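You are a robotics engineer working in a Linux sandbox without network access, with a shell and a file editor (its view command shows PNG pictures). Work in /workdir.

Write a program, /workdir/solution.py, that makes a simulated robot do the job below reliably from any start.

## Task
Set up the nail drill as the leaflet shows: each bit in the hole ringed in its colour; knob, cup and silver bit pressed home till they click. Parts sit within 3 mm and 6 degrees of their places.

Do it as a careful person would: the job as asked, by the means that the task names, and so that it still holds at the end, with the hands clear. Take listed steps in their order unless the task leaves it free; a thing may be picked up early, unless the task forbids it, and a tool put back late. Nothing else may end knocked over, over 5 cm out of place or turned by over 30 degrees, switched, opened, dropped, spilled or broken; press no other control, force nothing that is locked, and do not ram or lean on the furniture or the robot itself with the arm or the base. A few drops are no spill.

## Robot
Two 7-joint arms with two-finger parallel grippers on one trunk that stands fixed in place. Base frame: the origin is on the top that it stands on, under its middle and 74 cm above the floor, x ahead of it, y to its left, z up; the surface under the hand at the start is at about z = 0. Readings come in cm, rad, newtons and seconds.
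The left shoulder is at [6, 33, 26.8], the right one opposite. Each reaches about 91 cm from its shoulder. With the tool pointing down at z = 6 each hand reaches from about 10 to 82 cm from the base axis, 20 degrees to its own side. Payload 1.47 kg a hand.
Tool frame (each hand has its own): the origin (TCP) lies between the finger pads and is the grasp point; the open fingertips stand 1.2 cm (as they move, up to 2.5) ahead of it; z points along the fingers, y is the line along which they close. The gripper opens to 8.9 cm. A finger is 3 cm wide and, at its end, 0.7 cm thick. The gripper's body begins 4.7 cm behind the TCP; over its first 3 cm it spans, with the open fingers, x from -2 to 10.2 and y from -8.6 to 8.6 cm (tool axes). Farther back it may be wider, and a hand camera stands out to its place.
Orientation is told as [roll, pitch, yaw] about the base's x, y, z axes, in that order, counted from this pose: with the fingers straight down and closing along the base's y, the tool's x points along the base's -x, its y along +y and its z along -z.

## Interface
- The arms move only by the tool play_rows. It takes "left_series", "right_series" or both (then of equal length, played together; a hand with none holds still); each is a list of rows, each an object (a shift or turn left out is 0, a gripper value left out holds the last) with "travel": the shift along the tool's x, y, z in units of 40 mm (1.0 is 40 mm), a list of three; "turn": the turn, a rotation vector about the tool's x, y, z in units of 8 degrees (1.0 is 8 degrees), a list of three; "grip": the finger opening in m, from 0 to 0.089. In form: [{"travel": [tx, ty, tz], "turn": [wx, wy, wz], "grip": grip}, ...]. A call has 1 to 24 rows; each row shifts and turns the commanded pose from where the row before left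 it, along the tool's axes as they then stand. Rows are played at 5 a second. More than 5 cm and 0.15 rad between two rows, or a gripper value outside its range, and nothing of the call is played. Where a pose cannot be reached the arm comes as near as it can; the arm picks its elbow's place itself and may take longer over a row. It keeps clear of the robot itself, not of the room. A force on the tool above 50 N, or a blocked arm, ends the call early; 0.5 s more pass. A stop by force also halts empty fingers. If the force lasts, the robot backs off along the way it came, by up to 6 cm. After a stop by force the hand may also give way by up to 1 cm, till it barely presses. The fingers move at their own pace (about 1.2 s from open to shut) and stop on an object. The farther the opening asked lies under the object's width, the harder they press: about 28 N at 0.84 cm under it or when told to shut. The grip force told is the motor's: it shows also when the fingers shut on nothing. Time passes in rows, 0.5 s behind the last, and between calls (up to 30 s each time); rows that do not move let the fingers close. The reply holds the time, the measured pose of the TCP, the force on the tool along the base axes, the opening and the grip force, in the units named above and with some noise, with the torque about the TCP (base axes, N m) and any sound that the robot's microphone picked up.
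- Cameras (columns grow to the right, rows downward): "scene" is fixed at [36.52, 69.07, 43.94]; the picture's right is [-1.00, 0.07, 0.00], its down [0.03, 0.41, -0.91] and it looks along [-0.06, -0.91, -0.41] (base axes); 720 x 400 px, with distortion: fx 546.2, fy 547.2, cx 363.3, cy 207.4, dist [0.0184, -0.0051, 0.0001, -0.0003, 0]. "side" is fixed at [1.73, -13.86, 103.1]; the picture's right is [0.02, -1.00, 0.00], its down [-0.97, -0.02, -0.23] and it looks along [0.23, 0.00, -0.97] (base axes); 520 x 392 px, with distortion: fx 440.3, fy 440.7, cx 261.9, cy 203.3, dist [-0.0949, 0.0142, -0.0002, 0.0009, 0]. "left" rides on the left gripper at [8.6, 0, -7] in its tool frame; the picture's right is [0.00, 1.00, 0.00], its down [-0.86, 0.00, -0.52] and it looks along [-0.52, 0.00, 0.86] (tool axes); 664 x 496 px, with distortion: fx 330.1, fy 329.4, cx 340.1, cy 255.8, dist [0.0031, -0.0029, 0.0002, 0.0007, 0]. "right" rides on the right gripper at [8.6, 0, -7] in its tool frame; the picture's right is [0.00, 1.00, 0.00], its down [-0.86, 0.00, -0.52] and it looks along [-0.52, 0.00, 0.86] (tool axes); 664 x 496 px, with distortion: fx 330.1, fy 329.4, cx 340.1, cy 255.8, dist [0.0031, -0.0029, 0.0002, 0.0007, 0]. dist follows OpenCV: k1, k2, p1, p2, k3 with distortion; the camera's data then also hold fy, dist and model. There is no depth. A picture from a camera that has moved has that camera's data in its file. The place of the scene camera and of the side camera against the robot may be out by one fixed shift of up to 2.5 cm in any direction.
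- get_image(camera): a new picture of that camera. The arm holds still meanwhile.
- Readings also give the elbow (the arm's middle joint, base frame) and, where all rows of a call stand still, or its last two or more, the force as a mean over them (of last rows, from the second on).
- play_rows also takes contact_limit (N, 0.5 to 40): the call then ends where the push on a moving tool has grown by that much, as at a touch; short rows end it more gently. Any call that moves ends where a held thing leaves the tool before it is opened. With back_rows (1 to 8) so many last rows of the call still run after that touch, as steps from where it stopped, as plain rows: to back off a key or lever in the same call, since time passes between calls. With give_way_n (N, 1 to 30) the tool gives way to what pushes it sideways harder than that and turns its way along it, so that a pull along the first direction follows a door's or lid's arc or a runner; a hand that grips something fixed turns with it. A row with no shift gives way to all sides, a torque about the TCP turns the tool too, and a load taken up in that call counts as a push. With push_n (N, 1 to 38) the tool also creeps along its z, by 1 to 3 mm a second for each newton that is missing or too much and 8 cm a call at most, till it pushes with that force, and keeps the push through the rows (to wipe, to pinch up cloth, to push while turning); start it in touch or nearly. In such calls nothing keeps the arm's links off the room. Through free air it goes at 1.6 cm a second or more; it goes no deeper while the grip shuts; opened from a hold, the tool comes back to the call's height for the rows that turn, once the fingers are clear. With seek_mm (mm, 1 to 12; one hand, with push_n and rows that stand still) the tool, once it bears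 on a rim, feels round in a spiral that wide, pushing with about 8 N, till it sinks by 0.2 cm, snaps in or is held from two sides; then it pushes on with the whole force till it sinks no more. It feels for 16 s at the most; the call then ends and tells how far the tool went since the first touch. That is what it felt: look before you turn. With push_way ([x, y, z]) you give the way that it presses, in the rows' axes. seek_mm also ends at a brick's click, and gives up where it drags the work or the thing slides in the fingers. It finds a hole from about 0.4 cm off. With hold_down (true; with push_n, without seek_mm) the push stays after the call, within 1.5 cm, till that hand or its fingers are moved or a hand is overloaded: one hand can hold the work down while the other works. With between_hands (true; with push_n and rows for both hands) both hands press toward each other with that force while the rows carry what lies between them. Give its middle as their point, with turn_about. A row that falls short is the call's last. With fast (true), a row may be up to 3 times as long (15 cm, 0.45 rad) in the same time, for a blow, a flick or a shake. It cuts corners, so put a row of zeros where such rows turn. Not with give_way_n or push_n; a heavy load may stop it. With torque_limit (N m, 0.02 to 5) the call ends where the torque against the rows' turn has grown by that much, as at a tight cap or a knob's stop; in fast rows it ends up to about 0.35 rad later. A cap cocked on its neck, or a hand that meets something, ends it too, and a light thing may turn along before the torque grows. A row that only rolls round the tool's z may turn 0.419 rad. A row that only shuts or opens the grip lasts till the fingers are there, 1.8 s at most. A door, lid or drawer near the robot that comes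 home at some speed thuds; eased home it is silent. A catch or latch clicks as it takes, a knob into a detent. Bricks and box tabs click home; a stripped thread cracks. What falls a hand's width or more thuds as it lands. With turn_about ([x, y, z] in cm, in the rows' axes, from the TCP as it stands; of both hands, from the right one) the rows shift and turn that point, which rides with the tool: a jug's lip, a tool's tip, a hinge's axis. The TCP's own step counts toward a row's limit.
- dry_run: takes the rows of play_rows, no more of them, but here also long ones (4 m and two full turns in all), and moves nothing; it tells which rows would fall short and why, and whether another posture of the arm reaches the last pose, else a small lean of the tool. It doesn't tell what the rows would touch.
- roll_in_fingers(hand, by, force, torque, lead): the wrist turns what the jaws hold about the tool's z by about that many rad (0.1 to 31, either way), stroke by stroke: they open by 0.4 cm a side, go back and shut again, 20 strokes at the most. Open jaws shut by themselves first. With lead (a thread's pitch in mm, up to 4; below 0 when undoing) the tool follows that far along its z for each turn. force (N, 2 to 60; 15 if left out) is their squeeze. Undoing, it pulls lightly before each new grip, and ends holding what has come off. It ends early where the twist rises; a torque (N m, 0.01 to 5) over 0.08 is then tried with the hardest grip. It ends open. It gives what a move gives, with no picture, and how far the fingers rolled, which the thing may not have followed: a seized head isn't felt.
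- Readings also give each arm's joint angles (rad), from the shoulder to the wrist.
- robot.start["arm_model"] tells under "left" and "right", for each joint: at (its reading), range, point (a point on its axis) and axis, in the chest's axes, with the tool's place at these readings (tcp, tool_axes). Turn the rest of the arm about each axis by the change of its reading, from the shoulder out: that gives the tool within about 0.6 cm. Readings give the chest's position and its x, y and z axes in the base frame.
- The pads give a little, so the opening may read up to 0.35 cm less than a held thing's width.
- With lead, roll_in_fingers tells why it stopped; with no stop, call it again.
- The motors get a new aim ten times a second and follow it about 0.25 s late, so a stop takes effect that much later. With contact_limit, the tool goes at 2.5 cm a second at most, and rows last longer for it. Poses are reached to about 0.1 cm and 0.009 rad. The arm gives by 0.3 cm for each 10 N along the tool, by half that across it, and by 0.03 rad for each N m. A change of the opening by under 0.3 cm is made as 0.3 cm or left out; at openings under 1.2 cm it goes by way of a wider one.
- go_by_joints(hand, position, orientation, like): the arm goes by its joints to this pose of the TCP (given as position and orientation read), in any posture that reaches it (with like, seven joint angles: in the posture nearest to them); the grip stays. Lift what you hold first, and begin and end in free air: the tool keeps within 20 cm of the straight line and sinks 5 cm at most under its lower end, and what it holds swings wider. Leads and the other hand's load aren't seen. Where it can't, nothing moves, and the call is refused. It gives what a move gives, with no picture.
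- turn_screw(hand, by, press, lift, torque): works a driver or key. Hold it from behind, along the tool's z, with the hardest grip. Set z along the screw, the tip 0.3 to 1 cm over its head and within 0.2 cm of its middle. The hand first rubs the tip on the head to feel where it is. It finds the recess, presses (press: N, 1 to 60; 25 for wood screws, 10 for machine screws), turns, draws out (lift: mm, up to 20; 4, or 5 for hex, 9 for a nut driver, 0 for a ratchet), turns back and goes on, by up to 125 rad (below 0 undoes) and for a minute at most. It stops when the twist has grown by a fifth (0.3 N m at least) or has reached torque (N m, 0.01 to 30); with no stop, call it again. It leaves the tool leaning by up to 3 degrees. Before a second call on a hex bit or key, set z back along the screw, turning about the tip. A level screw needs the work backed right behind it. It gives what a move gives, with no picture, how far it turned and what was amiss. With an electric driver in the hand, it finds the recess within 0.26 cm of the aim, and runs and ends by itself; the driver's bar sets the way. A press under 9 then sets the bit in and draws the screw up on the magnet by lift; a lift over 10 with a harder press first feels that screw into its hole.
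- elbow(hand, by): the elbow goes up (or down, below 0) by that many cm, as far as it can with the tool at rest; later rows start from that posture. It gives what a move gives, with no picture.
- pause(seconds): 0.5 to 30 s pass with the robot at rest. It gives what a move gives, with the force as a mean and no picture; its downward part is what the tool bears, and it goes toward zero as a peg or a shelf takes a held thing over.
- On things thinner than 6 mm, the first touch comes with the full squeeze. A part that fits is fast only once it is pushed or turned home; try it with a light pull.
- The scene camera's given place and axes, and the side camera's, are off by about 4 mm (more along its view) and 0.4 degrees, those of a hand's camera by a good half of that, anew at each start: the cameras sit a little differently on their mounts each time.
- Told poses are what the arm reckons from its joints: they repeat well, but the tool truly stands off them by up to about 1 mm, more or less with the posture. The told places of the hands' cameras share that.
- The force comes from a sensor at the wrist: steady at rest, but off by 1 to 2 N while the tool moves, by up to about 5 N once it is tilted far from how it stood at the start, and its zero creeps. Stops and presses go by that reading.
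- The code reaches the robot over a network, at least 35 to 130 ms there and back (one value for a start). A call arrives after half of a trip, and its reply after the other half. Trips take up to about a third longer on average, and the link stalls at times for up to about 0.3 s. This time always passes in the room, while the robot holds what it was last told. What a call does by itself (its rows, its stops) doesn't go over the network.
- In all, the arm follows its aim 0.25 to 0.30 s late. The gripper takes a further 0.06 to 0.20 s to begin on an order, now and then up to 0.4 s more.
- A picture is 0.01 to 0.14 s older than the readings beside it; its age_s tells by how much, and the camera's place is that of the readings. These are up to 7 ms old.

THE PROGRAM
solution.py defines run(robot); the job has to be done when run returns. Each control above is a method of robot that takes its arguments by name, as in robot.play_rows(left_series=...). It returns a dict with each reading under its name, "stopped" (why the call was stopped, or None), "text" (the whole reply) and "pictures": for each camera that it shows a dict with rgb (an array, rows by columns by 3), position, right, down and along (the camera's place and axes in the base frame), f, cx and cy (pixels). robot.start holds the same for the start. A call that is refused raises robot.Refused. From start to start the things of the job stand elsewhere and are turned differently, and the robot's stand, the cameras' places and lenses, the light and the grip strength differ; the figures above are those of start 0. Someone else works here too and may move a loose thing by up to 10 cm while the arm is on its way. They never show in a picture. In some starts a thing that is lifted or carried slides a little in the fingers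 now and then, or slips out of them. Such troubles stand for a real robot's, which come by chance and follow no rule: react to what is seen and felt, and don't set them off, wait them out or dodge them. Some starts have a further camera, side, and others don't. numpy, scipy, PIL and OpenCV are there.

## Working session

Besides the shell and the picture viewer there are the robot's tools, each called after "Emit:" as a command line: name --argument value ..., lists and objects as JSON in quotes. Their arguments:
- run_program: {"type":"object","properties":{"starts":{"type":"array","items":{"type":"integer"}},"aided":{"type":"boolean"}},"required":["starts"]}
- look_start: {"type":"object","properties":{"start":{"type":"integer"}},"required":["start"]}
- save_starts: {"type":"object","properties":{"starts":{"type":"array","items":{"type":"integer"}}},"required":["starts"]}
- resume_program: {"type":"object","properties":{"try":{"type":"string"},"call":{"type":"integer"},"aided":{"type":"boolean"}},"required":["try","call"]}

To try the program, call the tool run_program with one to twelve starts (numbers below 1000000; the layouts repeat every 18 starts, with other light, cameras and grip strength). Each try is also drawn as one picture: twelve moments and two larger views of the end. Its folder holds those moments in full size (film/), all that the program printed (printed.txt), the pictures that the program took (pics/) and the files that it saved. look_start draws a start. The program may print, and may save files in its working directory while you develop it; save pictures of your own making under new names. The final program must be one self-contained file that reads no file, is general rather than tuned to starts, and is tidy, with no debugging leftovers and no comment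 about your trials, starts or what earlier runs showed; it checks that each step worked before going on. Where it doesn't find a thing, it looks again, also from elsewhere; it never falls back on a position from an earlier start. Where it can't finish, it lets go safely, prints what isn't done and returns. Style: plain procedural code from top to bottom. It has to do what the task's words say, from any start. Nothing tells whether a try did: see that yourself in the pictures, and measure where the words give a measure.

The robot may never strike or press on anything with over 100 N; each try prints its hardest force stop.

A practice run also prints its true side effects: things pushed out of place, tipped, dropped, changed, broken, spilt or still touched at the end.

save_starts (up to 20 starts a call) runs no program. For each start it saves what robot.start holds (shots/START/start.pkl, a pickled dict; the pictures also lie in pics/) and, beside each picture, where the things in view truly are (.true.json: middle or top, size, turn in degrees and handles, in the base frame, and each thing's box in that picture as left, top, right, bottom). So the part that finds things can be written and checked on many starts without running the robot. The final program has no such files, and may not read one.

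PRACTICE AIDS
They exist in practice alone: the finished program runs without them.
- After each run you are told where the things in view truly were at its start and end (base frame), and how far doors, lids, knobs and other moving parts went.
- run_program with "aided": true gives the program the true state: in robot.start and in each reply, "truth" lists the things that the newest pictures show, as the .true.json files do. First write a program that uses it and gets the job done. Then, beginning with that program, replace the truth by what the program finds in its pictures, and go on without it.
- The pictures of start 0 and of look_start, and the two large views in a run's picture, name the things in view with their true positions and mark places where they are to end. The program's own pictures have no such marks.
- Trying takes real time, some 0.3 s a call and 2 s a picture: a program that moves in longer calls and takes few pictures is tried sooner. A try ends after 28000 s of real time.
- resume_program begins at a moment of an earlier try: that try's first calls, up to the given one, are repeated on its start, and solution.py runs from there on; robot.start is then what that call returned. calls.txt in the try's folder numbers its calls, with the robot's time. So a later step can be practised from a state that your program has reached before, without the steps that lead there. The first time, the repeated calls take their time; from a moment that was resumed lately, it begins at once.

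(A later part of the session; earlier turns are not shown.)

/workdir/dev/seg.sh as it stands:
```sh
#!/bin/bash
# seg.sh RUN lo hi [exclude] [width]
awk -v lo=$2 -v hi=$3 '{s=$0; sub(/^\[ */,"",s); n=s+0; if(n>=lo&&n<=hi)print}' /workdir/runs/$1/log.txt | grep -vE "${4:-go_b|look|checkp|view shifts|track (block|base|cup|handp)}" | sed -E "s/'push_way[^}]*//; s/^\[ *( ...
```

```bash
cd /workdir && sed -n 286,300p dev/p9_job.py && cat dev/p6_find.py
```

```text
        if turned[1] > max(0.45, score + 0.05):
            (seen, score), W["ends known"] = turned, True
    keep(views, [(name, seen), (place["holder"], W["at"][place["holder"]])])  #DEV
    if score > least:
        if name == "cup" and shows_closed_end(views, seen):
            seen = upended(name, seen)
        if name == "hood" and name in W["last seen"]:
            seen = by_red_band(views, seen, seen)
        W["held"][hand] = name, inv(W["tool"][hand]) @ seen
    log("  part vs seat", round(score, 2), pp(inv(home(place)) @ W["tool"][hand] @ W["held"][hand][1]))  #DEV
    return score


def off_axis(hand, place):
    """How far the held part's foot is off the seat's axis."""


# ---------------------------------------------------------------- finding by colour

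# Each colour against the table's, as logarithms: brightness, red over green, blue over green; then their spreads.
COLOURS = {
    "white": (0.65, -0.43, 0.44, 0.22, 0.07, 0.08), "shade": (0.25, -0.33, 0.37, 0.35, 0.11, 0.11),
    "dark": (-0.65, -0.4, 0.48, 0.33, 0.17, 0.12), "hole": (-1.0, -0.35, 0.45, 0.5, 0.25, 0.25),
    "grey": (-0.1, -0.44, 0.5, 0.3, 0.08, 0.07), "clear": (0.15, -0.36, 0.46, 0.16, 0.08, 0.06),
    "steel": (0.2, -0.35, 0.4, 0.35, 0.11, 0.12), "rose": (0.2, -0.13, 0.41, 0.35, 0.08, 0.08),
    "wood": (0.22, -0.25, 0.13, 0.25, 0.05, 0.07), "brass": (0.0, -0.22, -0.42, 0.3, 0.08, 0.17),
    "blue": (-0.1, -0.78, 1.0, 0.35, 0.2, 0.17), "green": (-0.3, -1.15, 0.02, 0.35, 0.25, 0.12),
    "red": (-0.25, 0.55, 0.37, 0.35, 0.17, 0.13), "purple": (-0.1, -0.05, 1.05, 0.35, 0.12, 0.2),
    "yellow": (0.2, -0.3, -0.6, 0.3, 0.08, 0.22), "pink": (0.15, 0.04, 0.57, 0.35, 0.11, 0.1),
    "orange": (-0.1, 0.15, -0.16, 0.33, 0.06, 0.08), "knurl": (-1.0, -0.15, 0.3, 0.35, 0.2, 0.2),
    "slate": (-0.3, -0.46, 0.51, 0.33, 0.08, 0.07), "magenta": (-0.05, 0.22, 0.64, 0.33, 0.13, 0.1),
    "print": (0.45, -0.4, 0.38, 0.4, 0.07, 0.08), "rust": (-0.65, 0.28, -0.35, 0.3, 0.06, 0.1),
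    "plank": (0.0, -0.17, 0.08, 0.25, 0.05, 0.06), "umber": (-0.7, -0.13, -0.08, 0.25, 0.05, 0.08),
    "hollow": (-2.1, 0.45, 0.7, 0.4, 0.45, 0.9)}
# The other colours that a face can show, as the light falls.
OTHER_LOOKS = {"orange": ["rust"], "plank": ["umber"], "knurl": ["dark"], "hollow": ["orange", "rust", "purple"]}
RINGS = ["green", "yellow", "pink", "blue", "white", "red"]


def shades(view):
    """The picture as brightness and two tints, counted from the table's colour."""
    if "shades" not in view:
        logs = np.log(cv2.GaussianBlur(view["rgb"].astype(np.float32), (0, 0), 0.7) + 3)
        few = logs[::4, ::4].reshape(-1, 3)
        red, blue = few[:, 0] - few[:, 1], few[:, 1] - few[:, 2]
        table = few[(red > 0.25) & (red < 0.8) & (blue > 0.3) & (blue < 0.9) & (few[:, 0] > 3.8)]
        if len(table) > 0.04 * len(few):
            depth = table[:, 0] - table[:, 2]
            low, high = np.percentile(depth, (40, 90))
            W["table colour"][view["hand"]] = np.median(table[(depth >= low) & (depth <= high)], 0)
        logs -= W["table colour"].get(view["hand"], np.log(np.float32([126, 80, 46])))
        view["shades"] = np.dstack([logs.mean(2), logs[..., 0] - logs[..., 1], logs[..., 2] - logs[..., 1]])
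    return view["shades"]


def likeness(view, colour):
    """How much each pixel looks like a colour, from 0 to 1."""
    if colour not in view:
        bright, red, blue = np.moveaxis(shades(view), 2, 0)
        if colour == "table":
            sheen = np.clip((blue - red) / 0.62, 0, 1)
            off = ((red + 0.28 * sheen) / 0.04) ** 2 + ((blue - 0.34 * sheen) / 0.05) ** 2
            off += ((bright - 0.4 * sheen) / np.where(bright < 0, np.float32(0.45), np.float32(0.2))) ** 2
            view["off table"] = off + 5 * sheen ** 2
            view[colour] = 1 / (1 + (off / 16) ** 2)
        elif colour == "ring":
            view[colour] = np.max([likeness(view, one) for one in RINGS], 0)
        else:
            likeness(view, "table")
            mean, spread = np.split(np.float32(COLOURS[colour]), 2)
            bright = np.clip(mean[0], bright, bright + view.get("shadow", 0))
            off = sum(((plane - m) / s) ** 2 for plane, m, s in zip((bright, red, blue), mean, spread))
            view[colour] = 1 / (1 + (off / 8) ** 2) / (1 + np.exp(np.clip((off - view["off table"]) / 3, -20, 20)))
        if colour == "clear" and "hood" in W["last seen"]:
            view[colour] = np.maximum(view[colour], veiled(bright, red, blue))
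    return view[colour]


def veiled(bright, red, blue):
    """Where the table shows a little greyer than round about, as it does through one wall of an overturned hood."""
    grey = cv2.GaussianBlur(blue - red, (0, 0), 1.5)
    step = grey - cv2.morphologyEx(grey, cv2.MORPH_OPEN, np.ones((111, 111), np.uint8))
    return np.clip((step - 0.08) / 0.15, 0, 1) / (1 + (((bright - 0.1) / 0.25) ** 2 + ((red + blue - 0.12) / 0.12) ** 2) ** 2)


def cover(view, slabs, balls=None, grow=0.0):
    """The pixels in which slabs or balls show."""
    height, width = view["free"].shape
    pixels = np.dstack(np.meshgrid(np.arange(1.5, width, 4), np.arange(1.5, height, 4))).reshape(-1, 2)
    eye, points = view["camera"][:3, 3], on_level(view, pixels, -0.5)
    hit = blocked(points, eye, slabs, grow).any(1)
    if balls is not None:
        towards = unit(points - eye) @ (balls[0] - eye).T
        hit |= ((towards > 0) & (np.sum((balls[0] - eye) ** 2, 1) - towards ** 2 < balls[1] ** 2)).any(1)
    return cv2.resize(hit.reshape(height // 4, -1).astype(np.float32), (width, height)) > 0.25


def open_pixels(view, skip=()):
    """The pixels in which neither the robot nor a known thing shows."""
    if "covers" not in view:
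        balls = [arm_balls(hand, link_poses(hand, view["q"][hand]))[0] for hand in (view["hand"], other_hand(view["hand"]))]
        arms = cover(view, TRUNK, (np.vstack([balls[0][:17], balls[1]]), np.r_[ARM_BALLS[:17, 4], ARM_BALLS[:, 4]] + 0.5), 0.2)
        view["no arm"] = view["free"] * ~arms
        view["covers"] = {None: (None, cover(view, view["other hand"], grow=0.4))}
    taken = view["covers"][None][1]
    for name, pose in W["at"].items():
        if name not in skip:
            if view["covers"].get(name, (None,))[0] is not pose:
                view["covers"][name] = pose, cover(view, slabs_of(name, pose), grow=0.05)
            taken = taken | view["covers"][name][1]
    return view["no arm"] * ~taken


def probes(name):
    """A few points of a thing's faces and edges, spread evenly over each colour."""
    shape = model(name)
    if "probes" not in shape:
        dice, faces = np.random.default_rng(0), []
        colours = [colour for colour in sorted(set(shape["colour"])) if colour in COLOURS or colour == "ring"]
        share = np.array([shape["area"][shape["colour"] == colour].sum() for colour in colours]) ** 0.6
        for colour, count in zip(colours, (150 * share / share.sum() + 1).astype(int)):
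            running = np.cumsum(shape["area"] * (shape["colour"] == colour))
            faces += list(np.searchsorted(running, (np.arange(count) + dice.random(count)) / count * running[-1]))
        bend = np.linalg.norm(shape["one"] - shape["two"], axis=1)
        running = np.cumsum(np.linalg.norm(shape["along"], axis=1) * bend * shape["outer"])
        edges = np.searchsorted(running, (np.arange(110) + dice.random(110)) / 110 * running[-1])
        shape["probes"] = np.array(faces), edges
    return shape["probes"]


def agreement(view, name, poses, usable, others=None):
    """How well a thing at each pose explains the colours in and around it, and how much of it is in sight.

    A thing that stands among others is hidden by their slabs; else all that is not usable counts as hidden.
    """
    shape, (faces, edges) = model(name), probes(name)
    eye = apply(inv(poses), view["camera"][None, :3, 3])
    facing = np.clip(np.sum(unit(eye - shape["centre"][faces]) * shape["normal"][faces], 2), 0, 0.8) ** 1.5
    pixels = project(view, apply(poses, shape["centre"][faces]))
    shown = [True, True]
    for i, (points, owners) in enumerate(((shape["centre"][faces], shape["face owner"][faces]),
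                                          (shape["edge"][edges], shape["edge owner"][edges]))):
        if len(poses) == 1 or name in RACKED:
            shown[i] = ~self_hidden(name, np.tile(points, (len(poses), 1)), np.tile(owners, len(poses)),
                                    np.repeat(eye[:, 0], len(points), 0)).reshape(len(poses), -1)
    facing *= shown[0]
    if others is None:
        weight = facing * sample(usable, pixels)
    else:
        weight = facing * sample(view["no arm"], pixels) * ~hidden(view, apply(poses[0], shape["centre"][faces]), others)
    inside = np.zeros(facing.shape)
    for colour in set(shape["colour"][faces]):
        these = shape["colour"][faces] == colour
        looks = [sample(likeness(view, one), pixels[:, these]) for one in [colour] + OTHER_LOOKS.get(colour, [])]
        inside[:, these] = np.max(looks, 0, initial=0.45 * (colour == "steel"))
    sight = unit(eye - shape["edge"][edges])
    one, two = (np.sum(sight * shape[side][edges], 2, keepdims=True) for side in ("one", "two"))
    outward = shape["one"][edges] * np.abs(two) + shape["two"][edges] * np.abs(one) + 1e-6
    outward = unit(outward - sight * np.sum(outward * sight, 2, keepdims=True))
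    gap = 0.04 * shape["reach"] ** 0.5 + 2.5 * np.linalg.norm(eye, axis=2, keepdims=True) / view["focal"][0]
    pixels = project(view, apply(poses, shape["edge"][edges] + gap * outward))
    rim = ((one * two)[..., 0] < 0.02) * shown[1] * sample(usable, pixels)
    ground = [sample(likeness(view, one), pixels) for one in ["table"] + [KEYS[one] for one in BENEATH.get(name, ())]]
    unlike = 1 - sample(likeness(view, KEYS[kind(name)]), pixels)
    outside = 0.9 * unlike if is_on_top(name, poses[0]) else 0.6 * unlike + 0.4 * np.max(ground, 0)
    inside = np.sum(weight * inside, 1) / (weight.sum(1) + 0.03 * facing.sum(1) + 1e-9)
    outside = (np.sum(rim * outside, 1) + 1.7) / (rim.sum(1) + 2)
    return inside * outside ** 1.5, weight.sum(1) / (facing.sum(1) + 1e-9)


def is_on_top(name, pose):
    """Whether a thing rests on another, well above the table."""
    return bool(lowest_point(name, pose) > 1.5)


def resting_poses(name):
    """The ways in which a thing can lie on a level top."""
    shape, poses = model(name), []
    for tilt, lift in RESTS[kind(name)]:
        pose = frame(turn=(Y if name == "hood" else X) * np.radians(tilt))
        middle, lowest = apply(pose, shape["middle"]), apply(pose, shape["edge"])[:, 2].min()
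        poses.append(shifted(pose, (-middle[0], -middle[1], lift - lowest)))
    return poses


def spin(poses, centres, angles):
    """Poses turned about upright axes through the centres."""
    turn = np.tile(np.eye(4), (len(angles), 1, 1))
    turn[:, :3, :3] = rot(angles[:, None] * Z)
    return shifted(turn @ shifted(poses, -centres), centres)


def round_the_head(name, pose):
    """A lying bit or brush, turned all ways about its coloured part."""
    shape = model(name)
    head = apply(pose, Z * shape["centre"][shape["colour"] == KEYS[name], 2].mean())
    return spin(np.tile(pose, (90, 1, 1)), np.tile(head, (90, 1)), np.arange(90) * np.pi / 45)


def shank_seen(view, poses, usable):
    """How clearly a streak in the picture shows the shank of a bit at each pose, from 0 to 1."""
    line = apply(poses, np.outer(np.linspace(0.3, 2.2, 12), Z))
    aside = np.cross(poses[:, None, :3, 2], unit(line - view["camera"][:3, 3]))
    pixels = project(view, line + np.array([-0.36, -0.07, 0.07, 0.36])[:, None, None, None] * unit(aside))
    left, *middle, right = sample(view["smooth"], pixels)
    streak = np.sum((middle - left) * (middle - right), 3).max(0).clip(16) ** 0.5 - 4
    shown = sample(usable, pixels).min(0)
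    return np.mean(shown * streak / (streak + 15) + 0.25 * (1 - shown), 1)


def best_pose_at(view, name, rest, seed, usable):
    """A random search for the pose that best explains the picture around a pixel of the thing's key colour."""
    shape, dice = model(name), W["dice"]
    faces = probes(name)[0]
    keyed = apply(rest, shape["centre"][faces[shape["colour"][faces] == KEYS[kind(name)]]])
    count = int(np.clip(60 * shape["reach"], 100, 700))
    anchors = keyed[dice.integers(len(keyed), size=count)]
    places = on_level(view, np.tile(seed, (count, 1)), anchors[:, 2])
    poses = shifted(spin(np.tile(rest, (count, 1, 1)), anchors, dice.uniform(0, 2 * np.pi, count)), places - anchors)
    shift, turn = 0.25 * shape["reach"] ** 0.7, 0.25
    for count in range(7):
        if count in (3, 5) and name in RACKED:
            poses = np.concatenate([poses, round_the_head(name, poses[0])])
        score, seen = agreement(view, name, poses, usable)
        best = np.argsort(-score * np.minimum(seen + 0.4, 1))[:12]
        poses = poses[np.r_[best, best[dice.integers(1 + dice.integers(12, size=120))]]]
        noise = dice.normal(0, 1, (len(poses), 3)) * (np.arange(len(poses)) >= 12)[:, None]
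        poses = shifted(spin(poses, apply(poses, [shape["middle"]])[:, 0], noise[:, 2] * turn), noise * (shift, shift, 0))
        shift, turn = 0.65 * shift, 0.65 * turn
    return poses[0], score[best[0]]


def scale_at(view, point):
    """Pixels to the centimetre at a point."""
    return view["focal"][0] / max(3.0, (point - view["camera"][:3, 3]) @ view["camera"][:3, 2])


def middle_of(name, pose):
    return apply(pose, model(name)["middle"])


def judge(views, name, pose, skip, among=False):
    """How well a pose agrees with the colours of each picture, and how well each shows it."""
    scores, weights, middle = np.zeros(len(views)), np.zeros(len(views)), middle_of(name, pose)
    others = occluders(skip) if among else None
    for i, view in enumerate(views):
        scale = scale_at(view, middle)
        if np.all(np.abs(project(view, middle) - view["centre"]) < view["centre"] + 0.5 * scale * model(name)["reach"]):
            score, seen = agreement(view, name, pose[None], open_pixels(view, skip), others)
            scores[i], weights[i] = score[0], seen[0] ** 2 * (min(scale, 28) / 8) ** 3
    return scores, weights


def rest_under(handpiece):
    return frame(apply(handpiece, Z * 4.6) * (1, 1, 0), Z * np.arctan2(handpiece[1, 2], handpiece[0, 2]))


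def is_on_rest(handpiece):
    return 1.5 < handpiece[2, 3] < 2.5


def rest_seen(views, handpiece):
    """How clearly the grey rest shows on either side of the lying handpiece."""
    strips = apply(rest_under(handpiece), [(x, y, 0.6) for x in np.linspace(-3.4, 3.4, 9) for y in (-1.7, 1.7)])
    grey, shown = 0.05, 0.1
    for view in views:
        pixels = project(view, strips)
        weight = sample(open_pixels(view, ("handpiece", "rest")), pixels) * ~hidden(view, strips, slabs_of("handpiece", handpiece))
        grey, shown = grey + weight @ sample(likeness(view, "grey"), pixels), shown + weight.sum()
    return grey / shown


def centred_on_wood(views, rack):
    """The rack moved along its length to where its top covers most of the wood that the pictures show."""
    along = np.arange(-25, 25.1, 0.25)
    top, wood = apply(rack, [(x, y, RACK_TOP) for x in along for y in (-1.2, 0, 1.2)]), np.zeros(3 * len(along))
    for view in views:
        wood += sample((likeness(view, "wood") - 0.3) * open_pixels(view, ["rack"] + RACKED), project(view, top))
    covered = np.convolve(wood.reshape(-1, 3).sum(1), np.ones(105), "same") - 0.2 * np.abs(along)
    return rack @ frame(X * along[covered[48:-48].argmax() + 48])


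def weigh(views, name, pose, skip, among=False, slack=ON_TOP, axes=None, tries=1):
    """A pose bettered by its edges, and a score for how well it explains the pictures."""
    weights = judge(views, name, pose, skip, among)[1]
    best = [views[i] for i in np.argsort(-weights)[:3] if weights[i] > 0.2 * weights.max()]
    span = int(np.clip(0.5 * scale_at(best[0], pose[:3, 3]), 5, 12)) if best else 5
    found, start = [], centred_on_wood(best, pose) if name == "rack" else pose
    for count in range(tries):
        fitted, borne, _ = fit(best, name, start, slack, axes, others=occluders(skip), spans=(span, 4, 3, 2))
        scores, weights = judge(views, name, fitted, skip, among)
        found.append((scores @ weights / (weights.sum() + 0.1) * (0.2 + 0.8 * borne), fitted))
        score, pose = max(found, key=lambda one: one[0])
        if borne > 0.8 and pose is fitted or score < 0.1:
            break
        spread = 0.25 + 0.07 * min(model(name)["reach"], 8) * (count % 2)
        x, y, yaw = W["dice"].normal(0, (spread, spread, 0.06))
        start = shifted(spin(pose[None], middle_of(name, pose)[None], np.array([yaw]))[0], (x, y, 0))
    if name == "handpiece" and best and not is_on_top(name, pose):
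        grey = rest_seen(best, pose)
        score *= 0.3 + min(grey, 0.75) if is_on_rest(pose) else 0.9 - 0.7 * grey
    if name.endswith("bit") and best and is_lying(pose):
        score *= 0.78 + 0.4 * max(shank_seen(view, pose[None], open_pixels(view, skip + ("base", "block") * among))[0] for view in best)
    W["borne"] = borne  #DEV
    return score, pose


def has_like_ends(name, pose):
    return name == "block" or is_lying(pose) and name not in RACKED + ["hood"]


def reversed_pose(name, pose):
    """The thing in the same place with its ends swapped."""
    return spin(pose[None], middle_of(name, pose)[None], np.array([np.pi]))[0]


def by_red_band(views, hood, like):
    """The hood's pose, rolled so that its rim is where the pictures show a red band; if in doubt, like another pose."""
    sides = [(x, 2.85, 0) for x in range(-7, 8)] + [(7.85, y, 0) for y in range(-2, 3)]
    rim = np.vstack([sides, np.negative(sides)])
    outward, strips = np.trunc(rim / (7.8, 2.8, 1)), rim[:, None] + np.outer(np.arange(0, 1.65, 0.1), Z)
    scores = []
    for pose in hood @ HOOD_ROLLS:
        points, weights, bands = apply(pose, strips), [], []
        for view in views:
            pixels = project(view, points)
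            facing = np.sum(unit(view["camera"][:3, 3] - points[:, 0]) * (outward @ pose[:3, :3].T), 1)
            shown = (sample(view["free"], pixels).min(1) > 0.9) & ~hidden(view, points[:, 2], occluders(("hood",)))
            pink = sample(shades(view), pixels)[..., 1:].sum(2)
            weights += list(facing * (facing > 0.15) * shown)
            bands += list(np.clip(pink[:, :7].max(1) - np.median(pink[:, 9:], 1), -0.3, 0.3) - 0.12)
        scores.append(np.dot(weights, bands) / (sum(weights) + 2) + pose[:3, 2] @ (0.03 * like[:3, 2] + 0.01 * Z))
    log("  band", np.round(scores, 2))  #DEV
    return hood @ HOOD_ROLLS[np.argmax(scores)]


def on_table(view, pose, name, usable):
    """Whether the picture shows table all round a thing."""
    angles = np.arange(40) * 2.4
    spread = np.linspace(1.0, 4.0, 40) + model(name)["reach"]
    ring = middle_of(name, pose) * (1, 1, 0) + spread[:, None] * np.c_[np.cos(angles), np.sin(angles), 0 * angles]
    weight = sample(usable, project(view, ring))
    return weight @ sample(likeness(view, "table"), project(view, ring)) > 0.2 * weight.sum()


def is_borne(name, pose, top):
    """Whether a thing's middle lies over the top of another."""
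    return gaps(middle_of(name, pose) * (1, 1, 0) + middle_of(top, W["at"][top]) * Z, slabs_of(top, W["at"][top])[:1]) < 0.3


def sinks_in(name, pose, skip):
    """How deep a thing at that pose would reach into others."""
    slabs = occluders(skip + ("leaflet", "hood", "rest") + tuple(part for part, holder in W["in"].items() if holder == name))
    return -gaps(apply(pose, model(name)["skin"]), slabs).min()


def guesses_on_top(view, name, skip, near, radius, top=None):
    """Poses of a thing that rests on the table or on the top of another, one for each patch of its key colour."""
    level = W["at"][top][2, 3] + TOPS[top] if top else 0.0
    shape, usable = model(name), open_pixels(view, skip + (("base", top) if top else ()))
    ground = on_level(view, np.dstack(np.meshgrid(*[np.arange(0.0, n, 2) for n in usable.shape[::-1]])), level + 1)
    size = np.ptp(shape["centre"][shape["colour"] == KEYS[kind(name)]], axis=0).min().clip(0.8, 6)
    scale = scale_at(view, ground[len(ground) // 3, ground.shape[1] // 2])
    colours = [KEYS[kind(name)]] + ["knurl"] * (name == "knob" and name in W["last seen"])
    keyed = np.max([likeness(view, one) for one in colours + OTHER_LOOKS.get(colours[0], []) * bool(top)], 0)
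    strength = cv2.GaussianBlur((keyed * usable)[::2, ::2], (0, 0), 0.1 * size * scale)
    strength *= (np.linalg.norm(ground[..., :2] - near[:2], axis=2) < radius + shape["reach"]) & within_reach(ground)
    strength *= strength > 0.25
    strength *= 0.1 + cv2.blur(likeness(view, "table")[::2, ::2], (int(scale * (1 + shape["reach"])) | 1,) * 2)
    if top:
        strength *= gaps(ground, slabs_of(top, W["at"][top])[:1]) < 1.1
    for _ in range(6):
        row, column = np.unravel_index(strength.argmax(), strength.shape)
        if not strength[row, column]:
            return
        strength *= np.linalg.norm(ground - ground[row, column], axis=2) > 0.5 + 0.7 * shape["reach"]
        for rest in resting_poses(name)[:None if name in W["last seen"] else 1]:
            pose, score = best_pose_at(view, name, shifted(rest, Z * level), 2.0 * np.array([column, row]), usable)
            if score > 0.25 and (is_borne(name, pose, top) if top else on_table(view, pose, name, usable)):
                yield pose
                if name.endswith("bit"):
                    yield round_the_head(name, pose)[shank_seen(view, round_the_head(name, pose), usable).argmax()]
                elif name == "brush":
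                    yield round_the_head(name, pose)[45]
                elif name == "base" or has_like_ends(name, pose):
                    yield reversed_pose(name, pose)


def search_rack(views, name, slots=RACK_SLOTS, least=0.33):
    """The pose of a part that stands in one of the rack's slots; None if it is not seen there."""
    found = [(least, None)]
    for x in slots:
        mouth = W["at"]["rack"] @ frame((x, 0, RACK_TOP))
        pose = shifted(mouth, -Z * RACK_DEPTH)
        taken = any(np.linalg.norm(one[:2, 3] - mouth[:2, 3]) < 1 for other, one in W["at"].items() if other != name)
        if not taken and judge(views, name, pose, (name,), True)[0].max() > least / 2:
            found.append(weigh(views, name, pose, (name,), True, IN_HOLE, mouth))
    W["found"] = found  #DEV
    log("  rack", name, np.round([one[0] for one in found[1:]], 2))  #DEV
    return max(found, key=lambda one: one[0])[1]


def search(views, name, fresh=1, near=np.zeros(3), radius=np.inf, least=0.33, loyalty=1.08):
    """The pose of a thing that is looked for in the newest pictures and judged in all; None if it is not seen."""
    skip = (name,) + BENEATH.get(kind(name), ())
    found = [(least + 0.05 * (name == "silver bit" and name not in W["at"]), None)]
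    if name in W["at"]:
        among = is_on_top(name, W["at"][name])
        known = [weigh(views, name, W["at"][name], skip, among, tries=14)]
        if has_like_ends(name, W["at"][name]):
            known.append(weigh(views, name, reversed_pose(name, known[0][1]), skip, among, tries=3))
        found += [(loyalty * score, pose) for score, pose in known]
    lost = W["last seen"].get(name)
    tops = [top for top in TOPS if lost is not None and top in W["at"] and top != name
            and lost[2] > W["at"][top][2, 3] + TOPS[top] - 1 and gaps(lost * (1, 1, 0), slabs_of(top, W["at"][top])) < 12]
    for view in views[-fresh:]:
        for top in [None] + tops:
            for pose in guesses_on_top(view, name, skip, near, radius, top):
                if all(one != name or np.linalg.norm(spot - middle_of(name, pose)) > 2.5 for one, spot in W["mistaken"]):
                    score, pose = weigh(views, name, pose, skip, bool(top), tries=4 if np.isfinite(radius) or name in BENEATH else 1)
                    found.append((score - 0.08 * bool(top) - 0.12 * (lost is not None and sinks_in(name, pose, skip) > 0.4), pose))
    W["found"] = found  #DEV
    return max(found, key=lambda one: one[0])[1]


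def within_reach(points):
    """Whether points lie within the arms' reach and on this side of the wall."""
    near = np.linalg.norm(np.abs(points[..., :2]) - (6, 33), axis=-1) < 95
    return near & (gaps(points, W["walls"]) > -2) if "leaflet" in W["at"] else near
```

```bash
cd /workdir && cat dev/p7_survey.py; cat dev/log.py
```

```text
# ---------------------------------------------------------------- the survey

GROUND = np.stack(np.meshgrid(np.arange(-12, 100, 2.0), np.arange(-86, 87, 2.0), [0.5]), -1)[:, :, 0]
LOOSE = ["rack", "block", "handpiece", "hood", "cup", "knob", "purple sleeve 1", "purple sleeve 2",
         "orange sleeve 1", "orange sleeve 2"]


def calibrate(hand, views):
    """Finds how a hand's camera truly sits from where the fingers show at several openings."""
    free, best = np.ones_like(views[0]["free"]), 0.5
    free[410:] = 0
    for shift in (np.array(list(np.ndindex(7, 5, 5))) - (3, 2, 2)) * (0.14, 0.25, 0.45):
        camera = W["told mount"][hand] @ frame(shift)
        sights = [({**view, "camera": camera, "free": free, "other hand": []}, "finger", pose)
                  for view in views for pose in finger_poses(view["width"])]
        motion, borne, _ = align(sights, (0.25, 0.25, 0.3, 0.002, 0.002, 0.002), camera, spans=(8, 6, 4, 3, 2))
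        if borne > best:
            best, W["mount"][hand] = borne, inv(motion) @ camera
    log("calib", hand, round(best, 2), (inv(W["told mount"][hand]) @ W["mount"][hand])[:3, 3])  #DEV


def wall(side, distance):
    return slab(frame((distance + 20) * side, Z * np.arctan2(side[1], side[0])), (40, 400, 200))


def find_leaflet(views):
    """The leaflet stands behind the drill's base and faces the same way."""
    dice, base = W["dice"], W["at"]["base"]
    guess, spread = np.array([[0, 22, 0.0]]), np.array([10, 7, 0.15])
    for _ in range(7):
        tries = np.vstack([guess, guess[dice.integers(len(guess), size=300)] + dice.normal(0, spread, (300, 3))])
        poses = np.array([base @ frame((x, y, 0), Z * yaw) for x, y, yaw in tries])
        scores, seen = np.array([agreement(view, "leaflet", poses, open_pixels(view)) for view in views]).transpose(1, 0, 2)
        score = np.sum(scores * seen, 0) / (seen.sum(0) + 0.2)
        guess, spread = tries[np.argsort(-score)[:10]], 0.6 * spread
    pose, borne, total = fit(views, "leaflet", poses[score.argmax()], ON_TOP, others=occluders(), spans=(10, 6, 4, 3))
    log("leaflet", round(score.max(), 2), round(borne, 2), round(total), pp(pose))  #DEV
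    return pose if score.max() > 0.4 and borne > 0.3 else None


def take_stock(views):
    """Notes which parts of the table the pictures show sharply; the wall stands at its edge behind the leaflet."""
    for view in views:
        pixels = project(view, GROUND)
        shown = sample(open_pixels(view), pixels) > 0.99
        distance = np.linalg.norm(GROUND - view["camera"][:3, 3], axis=2)
        W["unseen"] *= np.where(shown, np.clip(distance / 70, 0, 1) ** 3, 1)
        W["table"] |= ndimage.binary_opening(shown & (sample(likeness(view, "table"), pixels) > 0.7), np.ones((3, 3)))
    back = max((X, Y, -Y), key=lambda side: side @ W["at"]["base"][:3, 1])
    edge = np.max(GROUND[W["table"]] @ back, initial=0)
    W["walls"] = [wall(back, max(edge, apply(W["at"]["leaflet"], (0, 15, 0)) @ back))]


def place_at(name, pose):
    """Notes where a thing stands; what sits in or on it goes along."""
    if name in W["at"]:
        for part, holder in W["in"].items():
            if holder == name and part in W["at"]:
                place_at(part, pose @ inv(W["at"][name]) @ W["at"][part])
    W["at"][name] = pose


def found_at(name, pose, holder=None):
    """Notes where a thing was seen, and what bears it."""
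    place_at(name, spun_like(name, pose, W["at"].get(name, pose)))
    W["in"].pop(name, None)
    if holder:
        W["in"][name] = holder
    if name == "handpiece" and is_on_rest(pose):
        W["at"]["rest"] = rest_under(pose)


def identify(names, fresh):
    """Looks for the things that are not yet known in the newest pictures."""
    for name in names:
        pose = None if name in W["at"] else search(W["views"], name, fresh)
        if pose is not None:
            log("found", name, round(max(one[0] for one in W["found"]), 2), pp(pose))  #DEV
            found_at(name, pose)


def look_over(hand, eyes, target, extra=0.0):
    """Takes a picture of the target from the handiest of several places; tells whether one was in reach."""
    tools = np.concatenate([viewpoints(hand, eye, target) for eye in eyes])
    if not stand_at(hand, tools, np.repeat(extra + np.zeros(len(eyes)), 12)):
        return False
    W["views"] = W["views"][-7:] + [look(hand)]
    return True


def find_station():
    """Finds the drill's base and the leaflet from high up, where nothing on the table can be in the way."""
    W["walls"] = [slab(frame((60, 0, 0)), (80, 300, 28)), wall(X, 70)]
    W["walls"] += [wall(SIDE[hand] * Y, 47) for hand in HANDS if SIDE[hand] * W["tool"][hand][1, 3] < 37]
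    for hand in HANDS:
        move(hand, (shifted(W["tool"][hand], Z * max(1, 40 - W["tool"][hand][2, 3])), 4))
        views = [look(hand)]
        for width in (5, 2):
            set_width(hand, width)
            views.append(look(hand))
        set_width(hand, OPEN)
        calibrate(hand, views)
    order = sorted(HANDS, key=lambda hand: SIDE[hand] * W["tool"][hand][1, 3])
    for count, (eye, target) in enumerate((((33, 20, 48), (33, 16, 0)), ((40, 16, 48), (52, 14, 0)),
                                           ((36, 30, 46), (42, 38, 0)), ((26, 14, 46), (26, 4, 0)))):
        for hand in order:
            look_over(hand, [np.multiply(eye, (1, SIDE[hand], 1))], np.multiply(target, (1, SIDE[hand], 1)))
        if count and W["views"]:
            W["at"].clear()
            identify(["base"], len(W["views"]))
            leaflet = find_leaflet(W["views"]) if W["at"] else None
            if leaflet is not None:
                W["at"]["leaflet"] = leaflet
                return take_stock(W["views"])
    raise Trouble("the drill's base and the leaflet were not found")


def hunt(names, near, spread):
    """Looks at the parts of the table that have not been seen sharply, until the things are found."""
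    for count in range(20):
        if count in (0, 5, 12) and "rack" in W["at"] and (set(names) & set(RACKED)) - set(W["at"]):
            inspect_rack({0: 0.5, 5: -0.7, 12: 0.2}[count])
        missing = [name for name in names if name not in W["at"]]
        if not missing:
            return
        if count == 10:
            W["last seen"].update(dict.fromkeys(missing, near))
        slabs = obstacles()
        chance = W["unseen"] * (gaps(GROUND, slabs) > 0.5) * within_reach(GROUND) * np.where(W["table"], 1, 0.5)
        chance = chance / (1 + (np.linalg.norm(GROUND[..., :2] - near[:2], axis=2) / spread) ** 4)
        target = GROUND.reshape(-1, 3)[(ndimage.gaussian_filter(chance, 3) * chance ** 0.3).argmax()]
        patch = np.linalg.norm(GROUND - target, axis=2) < 12
        eyes = target + np.array([(x, y, z) for x in (-13, 0, 13) for y in (-13, 0, 13) for z in (27, 36)])
        gain = np.array([chance[patch] @ ~blocked(GROUND[patch], eye, slabs).any(1) for eye in eyes])
        log("hunt", missing, target)  #DEV
        for hand in sorted(HANDS, key=lambda hand: -SIDE[hand] * target[1]):
            if not W["held"].get(hand):
                park(other_hand(hand))
                if look_over(hand, eyes, target, 4 * (1 - gain / (gain.max() + 1e-12)) + 0.05 * eyes[:, 2]):
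                    take_stock(W["views"][-1:])
                    identify(missing, 1)
                    break
        W["unseen"][np.linalg.norm(GROUND - target, axis=2) < 7] *= 0.3


def find_parking(hand):
    """Takes a hand up and out to its own side, where it will wait whenever it is idle."""
    spots = np.multiply([(22, 50, 38), (28, 42, 40), (30, 35, 42), (32, 28, 44)], (1, SIDE[hand], 1))
    tools = np.array([frame(spot, rot(Z * yaw) @ TOOL_DOWN) for spot in spots for yaw in np.arange(8) * np.pi / 4])
    if not stand_at(hand, tools, np.repeat(np.arange(len(spots)), 8)):
        raise Trouble(f"the {hand} arm cannot get out of the way")
    W["park"][hand] = W["q"][hand]


def idle_posture(hand, work):
    """How an arm waits while the other works at a place; if that is by its column, its shoulder turns away."""
    q = W["park"][hand]
    turned_away = np.array([1.9, -0.35, -2.0, 1.1, 0, 1.8, q[6]])
    near = np.linalg.norm((work - W["arm"][hand]["point"][0])[:2]) < 19
    return turned_away if near and gaps(robot_balls(hand, turned_away)[0], W["walls"]).min() > 8 else q


def has_way(hand, goal):
    return arm_room(hand, goal, TRUNK)[0] > 2 and route(hand, goal) is not None


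def park(hand, work=np.zeros(3)):
    """Takes an idle arm out of the way; the other one gives room if need be."""
    goal, other = idle_posture(hand, work), other_hand(hand)
    if not has_way(hand, goal):
        travel(other, W["park"][other])
    travel(hand, goal)


def carry(hand, goal):
    """Takes a held part to a posture; the other arm makes way first if it can or must."""
    other = other_hand(hand)
    if has_way(other, W["park"][other]) or not has_way(hand, goal):
        park(other)
    travel(hand, goal)


def look_closely(target, sides, distance):
    """A picture of a place from one of the given sides, by whichever hand gets there."""
    eyes = [target + distance * unit(side + Z * rise) for rise in (1.3, 2.5) for side in sides]
    for hand in sorted(HANDS, key=lambda hand: -SIDE[hand] * target[1]):
        if not W["held"].get(hand):
            park(other_hand(hand))
            extra = [9 * blocked([target], eye, occluders(), -1).any() + 0.1 * eye[2] for eye in eyes]
            if look_over(hand, eyes, target, np.array(extra)):
                return True
    return False


def inspect_rack(slant=0.0):
    """Looks at the rack from both its sides and notes what stands in it."""
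    views = []
    for side in (1, -1):
        rack = W["at"]["rack"]
        if look_closely(apply(rack, Z * 3), [side * rack[:3, 1] + slant * rack[:3, 0]], 24):
            views.append(W["views"][-1])
            pose = search(views, "rack", near=rack[:3, 3], radius=11)
            if pose is not None:
                found_at("rack", pose)
            take_stock(views[-1:])
    for name in RACKED:
        pose = None if name in W["in"] else search_rack(views or W["views"], name)
        if pose is not None:
            found_at(name, pose, "rack")


def survey():
    """Finds every part."""
    find_station()
    for hand in HANDS:
        find_parking(hand)
    identify(LOOSE, len(W["views"]))
    hunt(["rack"], W["at"]["base"][:3, 3], 40)
    if "rack" in W["at"]:
        inspect_rack()
    identify(LOOSE, 2)
    identify(RACKED, len(W["views"]))
    hunt(LOOSE + RACKED, W["at"]["base"][:3, 3], 40)


# ================================================================ development only
import pickle as _pickle, time as _time, traceback as _tb
_LOG = open("log.txt", "a", buffering=1)
_T0 = _time.time()
_N = [0]
np.set_printoptions(precision=2, suppress=True, linewidth=200)


def log(*a):
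    print(f"[{_N[0]:4d} {W.get('clock', 0):6.1f} {_time.time() - _T0:5.0f} cpu{_time.process_time():4.0f}]", *a, file=_LOG)


def pp(p):
    return f"{p[:3, 3].round(2)} z{p[:3, 2].round(3)} yaw{np.degrees(yaw_of(p)):.1f}"


class _Spy:
    def __init__(self, robot):
        self.r, self.start, self.Refused = robot, robot.start, robot.Refused

    def __getattr__(self, name):
        def call(**k):
            _N[0] += 1
            try:
                r = getattr(self.r, name)(**k)
            except self.Refused as e:
                _N[0] -= 1
                log("   REFUSED", name, str(e)[:200], np.round(k.get("like", 0), 2))
                raise
            W["clock"] = r.get("clock", W.get("clock", 0))
            if "truth" in r:
                W["truth"] = r["truth"]
            if name in ("play_rows", "go_by_joints"):
                h = k.get("hand") or ("left" if "left_series" in k else "right")
                o = {a: b for a, b in k.items() if a not in ("hand", "left_series", "right_series", "position", "orientation", "like")}
                n = len(k.get(h + "_series", []))
                extra = [l for l in r["text"].split("\n") if any(w in l.lower() for w in ("sound", "click", "thud", "short", "left the", "slid", "heard", "seek", "touch"))]
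                dq = f" dq{np.abs(np.subtract(k['like'], r[h + '_joint angles'])).max():.2f} q{np.round(r[h + '_joint angles'], 1)}" if "like" in k else ""
                log("   ", name[:4], h[0], n, o or "", r[h + "_position"], "F", r[h + "_contact_force"], "w", r[h + "_width"], "g", r[h + "_gripper_force"], dq,
                    "STOP " + str(r["stopped"])[:90] if r["stopped"] else "", [e[:200] for e in extra] or "")
            elif name == "dry_run":
                log("    dry", r["text"][:200])
            return r
        return call


_look = look


def look(hand):
    v = _look(hand)
    v["id"] = _N[0]
    d = {k: x for k, x in v.items() if k in ("hand", "rgb", "tool", "camera", "focal", "centre", "dist", "width", "q", "id", "other hand")}
    d["at"], d["held"], d["mount"], d["truth"] = dict(W["at"]), dict(W["held"]), dict(W["mount"]), W.get("truth")
    d["rgb"] = cv2.imencode(".png", d["rgb"])[1]
    _pickle.dump(d, open(f"v{_N[0]:04d}.pkl", "wb"))
    log("    look", hand, pp(v["tool"]))
    return v


_begin = begin


def begin(robot):
    _begin(_Spy(robot))


def keep(views, items):
    """Saves crops with the fitted outlines."""
    ims = []
    for v in views:
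        n, p = items[0]
        u = project(v, apply(p, model(n)["skin"]))
        c, h = (u.min(0) + u.max(0)) / 2, max(60, np.ptp(u, axis=0).max() * 0.75)
        s = 200 / h
        M = np.array([[s, 0, 200 - s * c[0]], [0, s, 200 - s * c[1]]])
        im = cv2.warpAffine((255 * (v["rgb"][:, :, ::-1] / 255.) ** 0.7).astype(np.uint8), M, (400, 400), flags=cv2.INTER_CUBIC)
        for k, (n, p) in enumerate(items):
            loc, st = contours(v, n, p, occluders((n,)))
            for e in project(v, apply(p, loc)) @ M[:, :2].T + M[:, 2]:
                cv2.circle(im, (int(e[0] * 16), int(e[1] * 16)), 12, (0, 255, 0) if k == 0 else (0, 200, 255), -1, cv2.LINE_AA, 4)
        ims.append(im)
    im = np.hstack(ims)
    cv2.putText(im, f"{_N[0]} {items[0][0]}", (4, 14), 0, 0.5, (0, 0, 255), 1)
    cv2.imwrite(f"k{_N[0]:04d}.jpg", im)


RESUME = None
LEFT = [99]


def checkpoint():
    d = {k: v for k, v in W.items() if k not in ("robot", "views", "models", "found")}
    _pickle.dump(d, open(f"c{_N[0]:04d}.pkl", "wb"))
    log("checkpoint")
    LEFT[0] -= 1
    if LEFT[0] < 0:
        raise Trouble("dev stop")


def resumed(robot):
    if RESUME:
        W.update(_pickle.load(open(RESUME, "rb")), robot=_Spy(robot), views=[])
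        _N[0] = int(RESUME[-8:-4])
        W.setdefault("refused", {h: [] for h in HANDS})
        W.setdefault("clicks", 0), W.setdefault("faults", []), W.setdefault("mistaken", [])
        W.setdefault("failed", {h: [] for h in HANDS}), W.setdefault("been", {h: [] for h in HANDS})
        note(robot.start)
    return RESUME


def said(reply):
    return [l[:400] for l in reply["text"].split("\n") if l and not l.startswith(("left_", "right_", "chest", "clock"))]
```

```bash
cd /workdir && grep -n "ends known" dev/p*.py | cut -c1-170; sed -n 278,288p dev/p9_job.py; cat dev/ed.py | head -30; dev/seg.sh 031_start54 500 660 "play|go_b|track|view shifts|look" 190 | head -70
```

```text
dev/p4_cam.py:100:    W.update({"table colour": {}, "in": {}, "views": [], "last seen": {}, "park": {}, "ends known": False})
dev/p9_job.py:31:    if W["ends known"] and has_like_ends(wanted, pose) and pose[:3, 2] @ W["at"][wanted][:3, 2] < -0.7:
dev/p9_job.py:39:    W["last seen"][name], W["views"], W["ends known"] = near, [], False
dev/p9_job.py:120:    W["held"][hand], W["ends known"] = (name, squared(name, between(inv(plan["hold"]), grip, 0.5))), False
dev/p9_job.py:287:            (seen, score), W["ends known"] = turned, True
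dev/p9_job.py:471:    W["failed"], W["mistaken"], W["ends known"], taken = {hand: [] for hand in HANDS}, [], False, 0
        if wide[1] > max(0.45, score + 0.13):
            seen, score = wide
    if first and name in W["last seen"] and not angular:
        pivot = apply(seen, Z * GRIPS[name][0]) if name.endswith("bit") else middle_of(name, seen)
        turns = [frame(pivot, W["tool"][hand][:3, 1] * np.pi * i / 8) @ frame(-pivot) for i in range(1, 16)]
        turned = max((track(views, name, turn @ seen, turn @ axes, np.multiply(slack, 4), (0.3, 0.05, 0.3, 0, 0.1, 0), occluders(), 7)
                      for turn in turns), key=lambda one: one[1])
        log("  tumbled", round(score, 2), round(turned[1], 2), round(turned[0][:3, 2] @ seen[:3, 2], 2))  #DEV
        if turned[1] > max(0.45, score + 0.05):
            (seen, score), W["ends known"] = turned, True
    keep(views, [(name, seen), (place["holder"], W["at"][place["holder"]])])  #DEV
def sub(f,a,b,c=1):
    f='/workdir/dev/'+f if not f.startswith('/') else f
    s=open(f).read(); assert a in s,(f,a); assert c!=1 or s.count(a)==1,('many',f,a); open(f,'w').write(s.replace(a,b))
def cut(f,a,b,new):
    """replace from the start of a up to the start of b"""
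    f='/workdir/dev/'+f if not f.startswith('/') else f; s=open(f).read(); i=s.index(a); j=s.index(b,i+1) if b else len(s); open(f,'w').write(s[:i]+new+s[j:])
503 part vs seat 0.77 [-0.01  0.    2.11] z[-0. -0.  1.] yaw-157.3
504 inserted to -0.03 short 0.0 of 1.4 [ 0.02  0.02 -0.03] z[ 0. -0.  1.] yaw-157.3
506 part vs seat 0.67 [ 0.03  0.02 -0.01] z[ 0. -0.  1.] yaw-157.4
511 PLACED purple sleeve 2 0.84 [ 0.02  0.02 -0.01] z[ 0. -0.  1.] yaw-157.4
511 RES purple sleeve 2  ok 66
511 checkpoint
511 plan hood left 0.3 7.3 [-0.    0.    5.36] z[ 0.  0. -1.] yaw180.0
516 recheck hood 0.96 [46.03 12.7   0.04] z[0. 0. 1.] yaw-80.5 -> [46.01 12.72  0.06] z[0. 0. 1.] yaw-80.8
518 pick landing [ 0.01 -0.05  0.05]
522 RES drop hood 0.63 [36.64 -0.75 12.97] z[-0.14  0.15  0.98] yaw94.5
523 TROUBLE dropped on purpose
525 hunt ['hood'] [42.   2.   0.5]
527 found hood 0.7 [42.79  0.92  0.03] z[0. 0. 1.] yaw-102.5
527 plan hood left 0.8 7.3 [-0.    0.    5.36] z[ 0.  0. -1.] yaw180.0
529 recheck hood 0.8 [42.79  0.92  0.03] z[0. 0. 1.] yaw-102.5 -> [44.65 -4.67  7.85] z[-0.64 -0.77  0.  ] yaw-129.5
529 band [ 0.  0. -0. -0.]
529 plan hood left 0.4 7.3 [-6.9  0.   4.6] z[ 0.55 -0.   -0.84] yaw-180.0
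534 recheck hood 0.73 [44.65 -4.67  7.85] z[-0.64 -0.77  0.  ] yaw-129.5 -> [42.95  0.88  0.  ] z[0. 0. 1.] yaw-102.3
534 band [ 0.01 -0.06 -0.01 -0.1 ]
534 plan hood left 0.7 7.3 [-0.    0.    5.36] z[ 0.  0. -1.] yaw180.0
537 recheck hood 0.64 [42.95  0.88  0.  ] z[0. 0. 1.] yaw-102.3 -> [42.88  0.97  0.02] z[0. 0. 1.] yaw-102.5
537 band [ 0.04 -0.   -0.04 -0.07]
539 pick landing [-0.03 -0.07 -0.08]
544 watch cost 3.6 of 0.9
546 band [-0.03 -0.02  0.08  0.  ]
546 part vs seat 0.55 [-0.01  0.09 12.38] z[-0.01 -0.01 -1.  ] yaw-0.4
546 aside hood 0.9 [53.97 10.03  5.44] z[-0.01 -0.01 -1.  ] yaw0.2
554 TROUBLE the hood has to be taken anew
554 plan hood left 0.3 7.3 [ 6.9 -0.   0.9] z[-0.71  0.    0.71] yaw-180.0
559 recheck hood 0.73 [54.05 10.03  5.54] z[ 0.01  0.   -1.  ] yaw-179.7 -> [53.95 10.09  0.08] z[0. 0. 1.] yaw-179.5
559 band [-0.02 -0.03  0.02 -0.06]
561 pick landing [0.02 0.12 0.02]
563 aside hood 3.5 [61.94 25.86 14.89] z[-0.   -0.71 -0.71] yaw90.1
570 TROUBLE the hood has to be taken anew
570 plan hood left 2.3 7.3 [6.9 0.  4.6] z[-0.71  0.   -0.71] yaw180.0
574 recheck hood 0.33 [61.97 26.74  7.87] z[-0. -1.  0.] yaw7.4 -> None
574 TROUBLE the hood is not where it was
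574 hunt ['hood'] [62.  24.   0.5]
576 found hood 0.8 [61.9  26.56  7.87] z[-0. -1.  0.] yaw-90.2
576 plan hood right 3.1 7.3 [-6.9  0.   4.6] z[ 0.71 -0.   -0.71] yaw-0.0
582 recheck hood 0.33 [61.9  26.56  7.87] z[-0. -1.  0.] yaw-90.2 -> None
582 TROUBLE the hood is not where it was
582 hunt ['hood'] [62.  24.   0.5]
587 found hood 0.75 [61.9  26.55  7.89] z[-0. -1.  0.] yaw-90.2
587 plan hood left 5.2 7.3 [-6.9  0.   4.6] z[ 0.71 -0.   -0.71] yaw-0.0
590 recheck hood 0.33 [61.9  26.55  7.89] z[-0. -1.  0.] yaw-90.2 -> None
590 TROUBLE the hood is not where it was
590 hunt ['hood'] [62.  24.   0.5]
592 found hood 0.79 [61.9  26.57  7.88] z[-0. -1.  0.] yaw-90.2
592 plan hood right 6.0 7.3 [-6.9  0.   4.6] z[ 0.71 -0.   -0.71] yaw-0.0
597 recheck hood 0.33 [61.9  26.57  7.88] z[-0. -1.  0.] yaw-90.2 -> None
597 TROUBLE the hood is not where it was
597 hunt ['hood'] [62.  24.   0.5]
602 found hood 0.78 [61.89 26.56  7.88] z[-0. -1.  0.] yaw-90.2
602 plan hood left 8.2 7.3 [-6.9  0.   4.6] z[ 0.71 -0.   -0.71] yaw-0.0
605 recheck hood 0.33 [61.89 26.56  7.88] z[-0. -1.  0.] yaw-90.2 -> None
605 TROUBLE the hood is not where it was
605 hunt ['hood'] [62.  24.   0.5]
607 found hood 0.77 [61.89 21.04  7.87] z[0.01 1.   0.  ] yaw89.7
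607 plan hood left 0.3 7.3 [-6.9  0.   4.6] z[ 0.55 -0.   -0.84] yaw-180.0
610 recheck hood 0.67 [61.89 21.04  7.87] z[0.01 1.   0.  ] yaw89.7 -> [61.88 21.07  7.88] z[0. 1. 0.] yaw90.0
610 band [-0.04 -0.07  0.09 -0.06]
610 plan hood right 9.1 7.3 [-6.9  0.   4.6] z[ 0.71 -0.   -0.71] yaw-0.0
615 recheck hood 0.33 [61.88 26.57  7.88] z[-0. -1. -0.] yaw90.0 -> None
615 TROUBLE the hood is not where it was
615 hunt ['hood'] [62.  24.   0.5]
620 found hood 0.78 [61.88 26.55  7.87] z[-0.01 -1.    0.  ] yaw-90.3
620 plan hood left 11.2 7.3 [-6.9  0.   4.6] z[ 0.71 -0.   -0.71] yaw-0.0
623 recheck hood 0.33 [61.88 26.55  7.87] z[-0.01 -1.    0.  ] yaw-90.3 -> None
623 TROUBLE the hood is not where it was
```

```bash
cd /workdir && cat dev/rv.py | head -30; ls runs/ | grep 031; ls runs/031_start54 | grep -E "^v05[2-9]" | tr '\n' ' '
```

```text
# rv.py RUN:call:name[:halfsize_cm] ...  crops of saved views with the believed pose, with scores
exec(open('/workdir/dev/env.py').read())
ims=[]
for a in sys.argv[1:]:
    d,c,n,*h=a.split(':'); setup(int(d.split('start')[1])); v=lv('/workdir/runs/'+d,int(c)); W['at']=dict(v['at']); W['walls']=[wall(X,200)]
    p=W['at'].get(n)
    if p is None:
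        hand=[k for k,x in v['held'].items() if x[0]==n][0]; p=tool_poses(hand,v['q'][hand])[0]@v['held'][hand][1]
        if hand==v['hand']: p=v['tool']@v['held'][hand][1]
    skip=(n,)+BENEATH.get(n,()); s,q=weigh([v],n,p,skip); sr,qr=weigh([v],n,reversed_pose(n,p),skip)
    print(a,'score',round(s,2),'rev',round(sr,2),'judge',np.round(judge([v],n,q,skip),2).ravel(),'borne',round(fit([v],n,q,ON_TOP,others=occluders(skip))[1],2),'d',(q-p)[:3,3].round(2))
    m=middle_of(n,p); ims.append(overlay(v,[(n,q)],centre=project(v,m),h=scale_at(v,m)*(float(h[0]) if h else model(n)['reach']*1.7),size=400,others=occluders(skip)))
sheet(ims,4)
031_start54
031_start55
031_start60
031_start61
031_start63
031_start71
v0527.pkl v0529.pkl v0534.pkl v0537.pkl v0545.pkl v0546.pkl v0559.pkl v0574.pkl v0576.pkl v0582.pkl v0587.pkl v0590.pkl v0592.pkl v0597.pkl 
```

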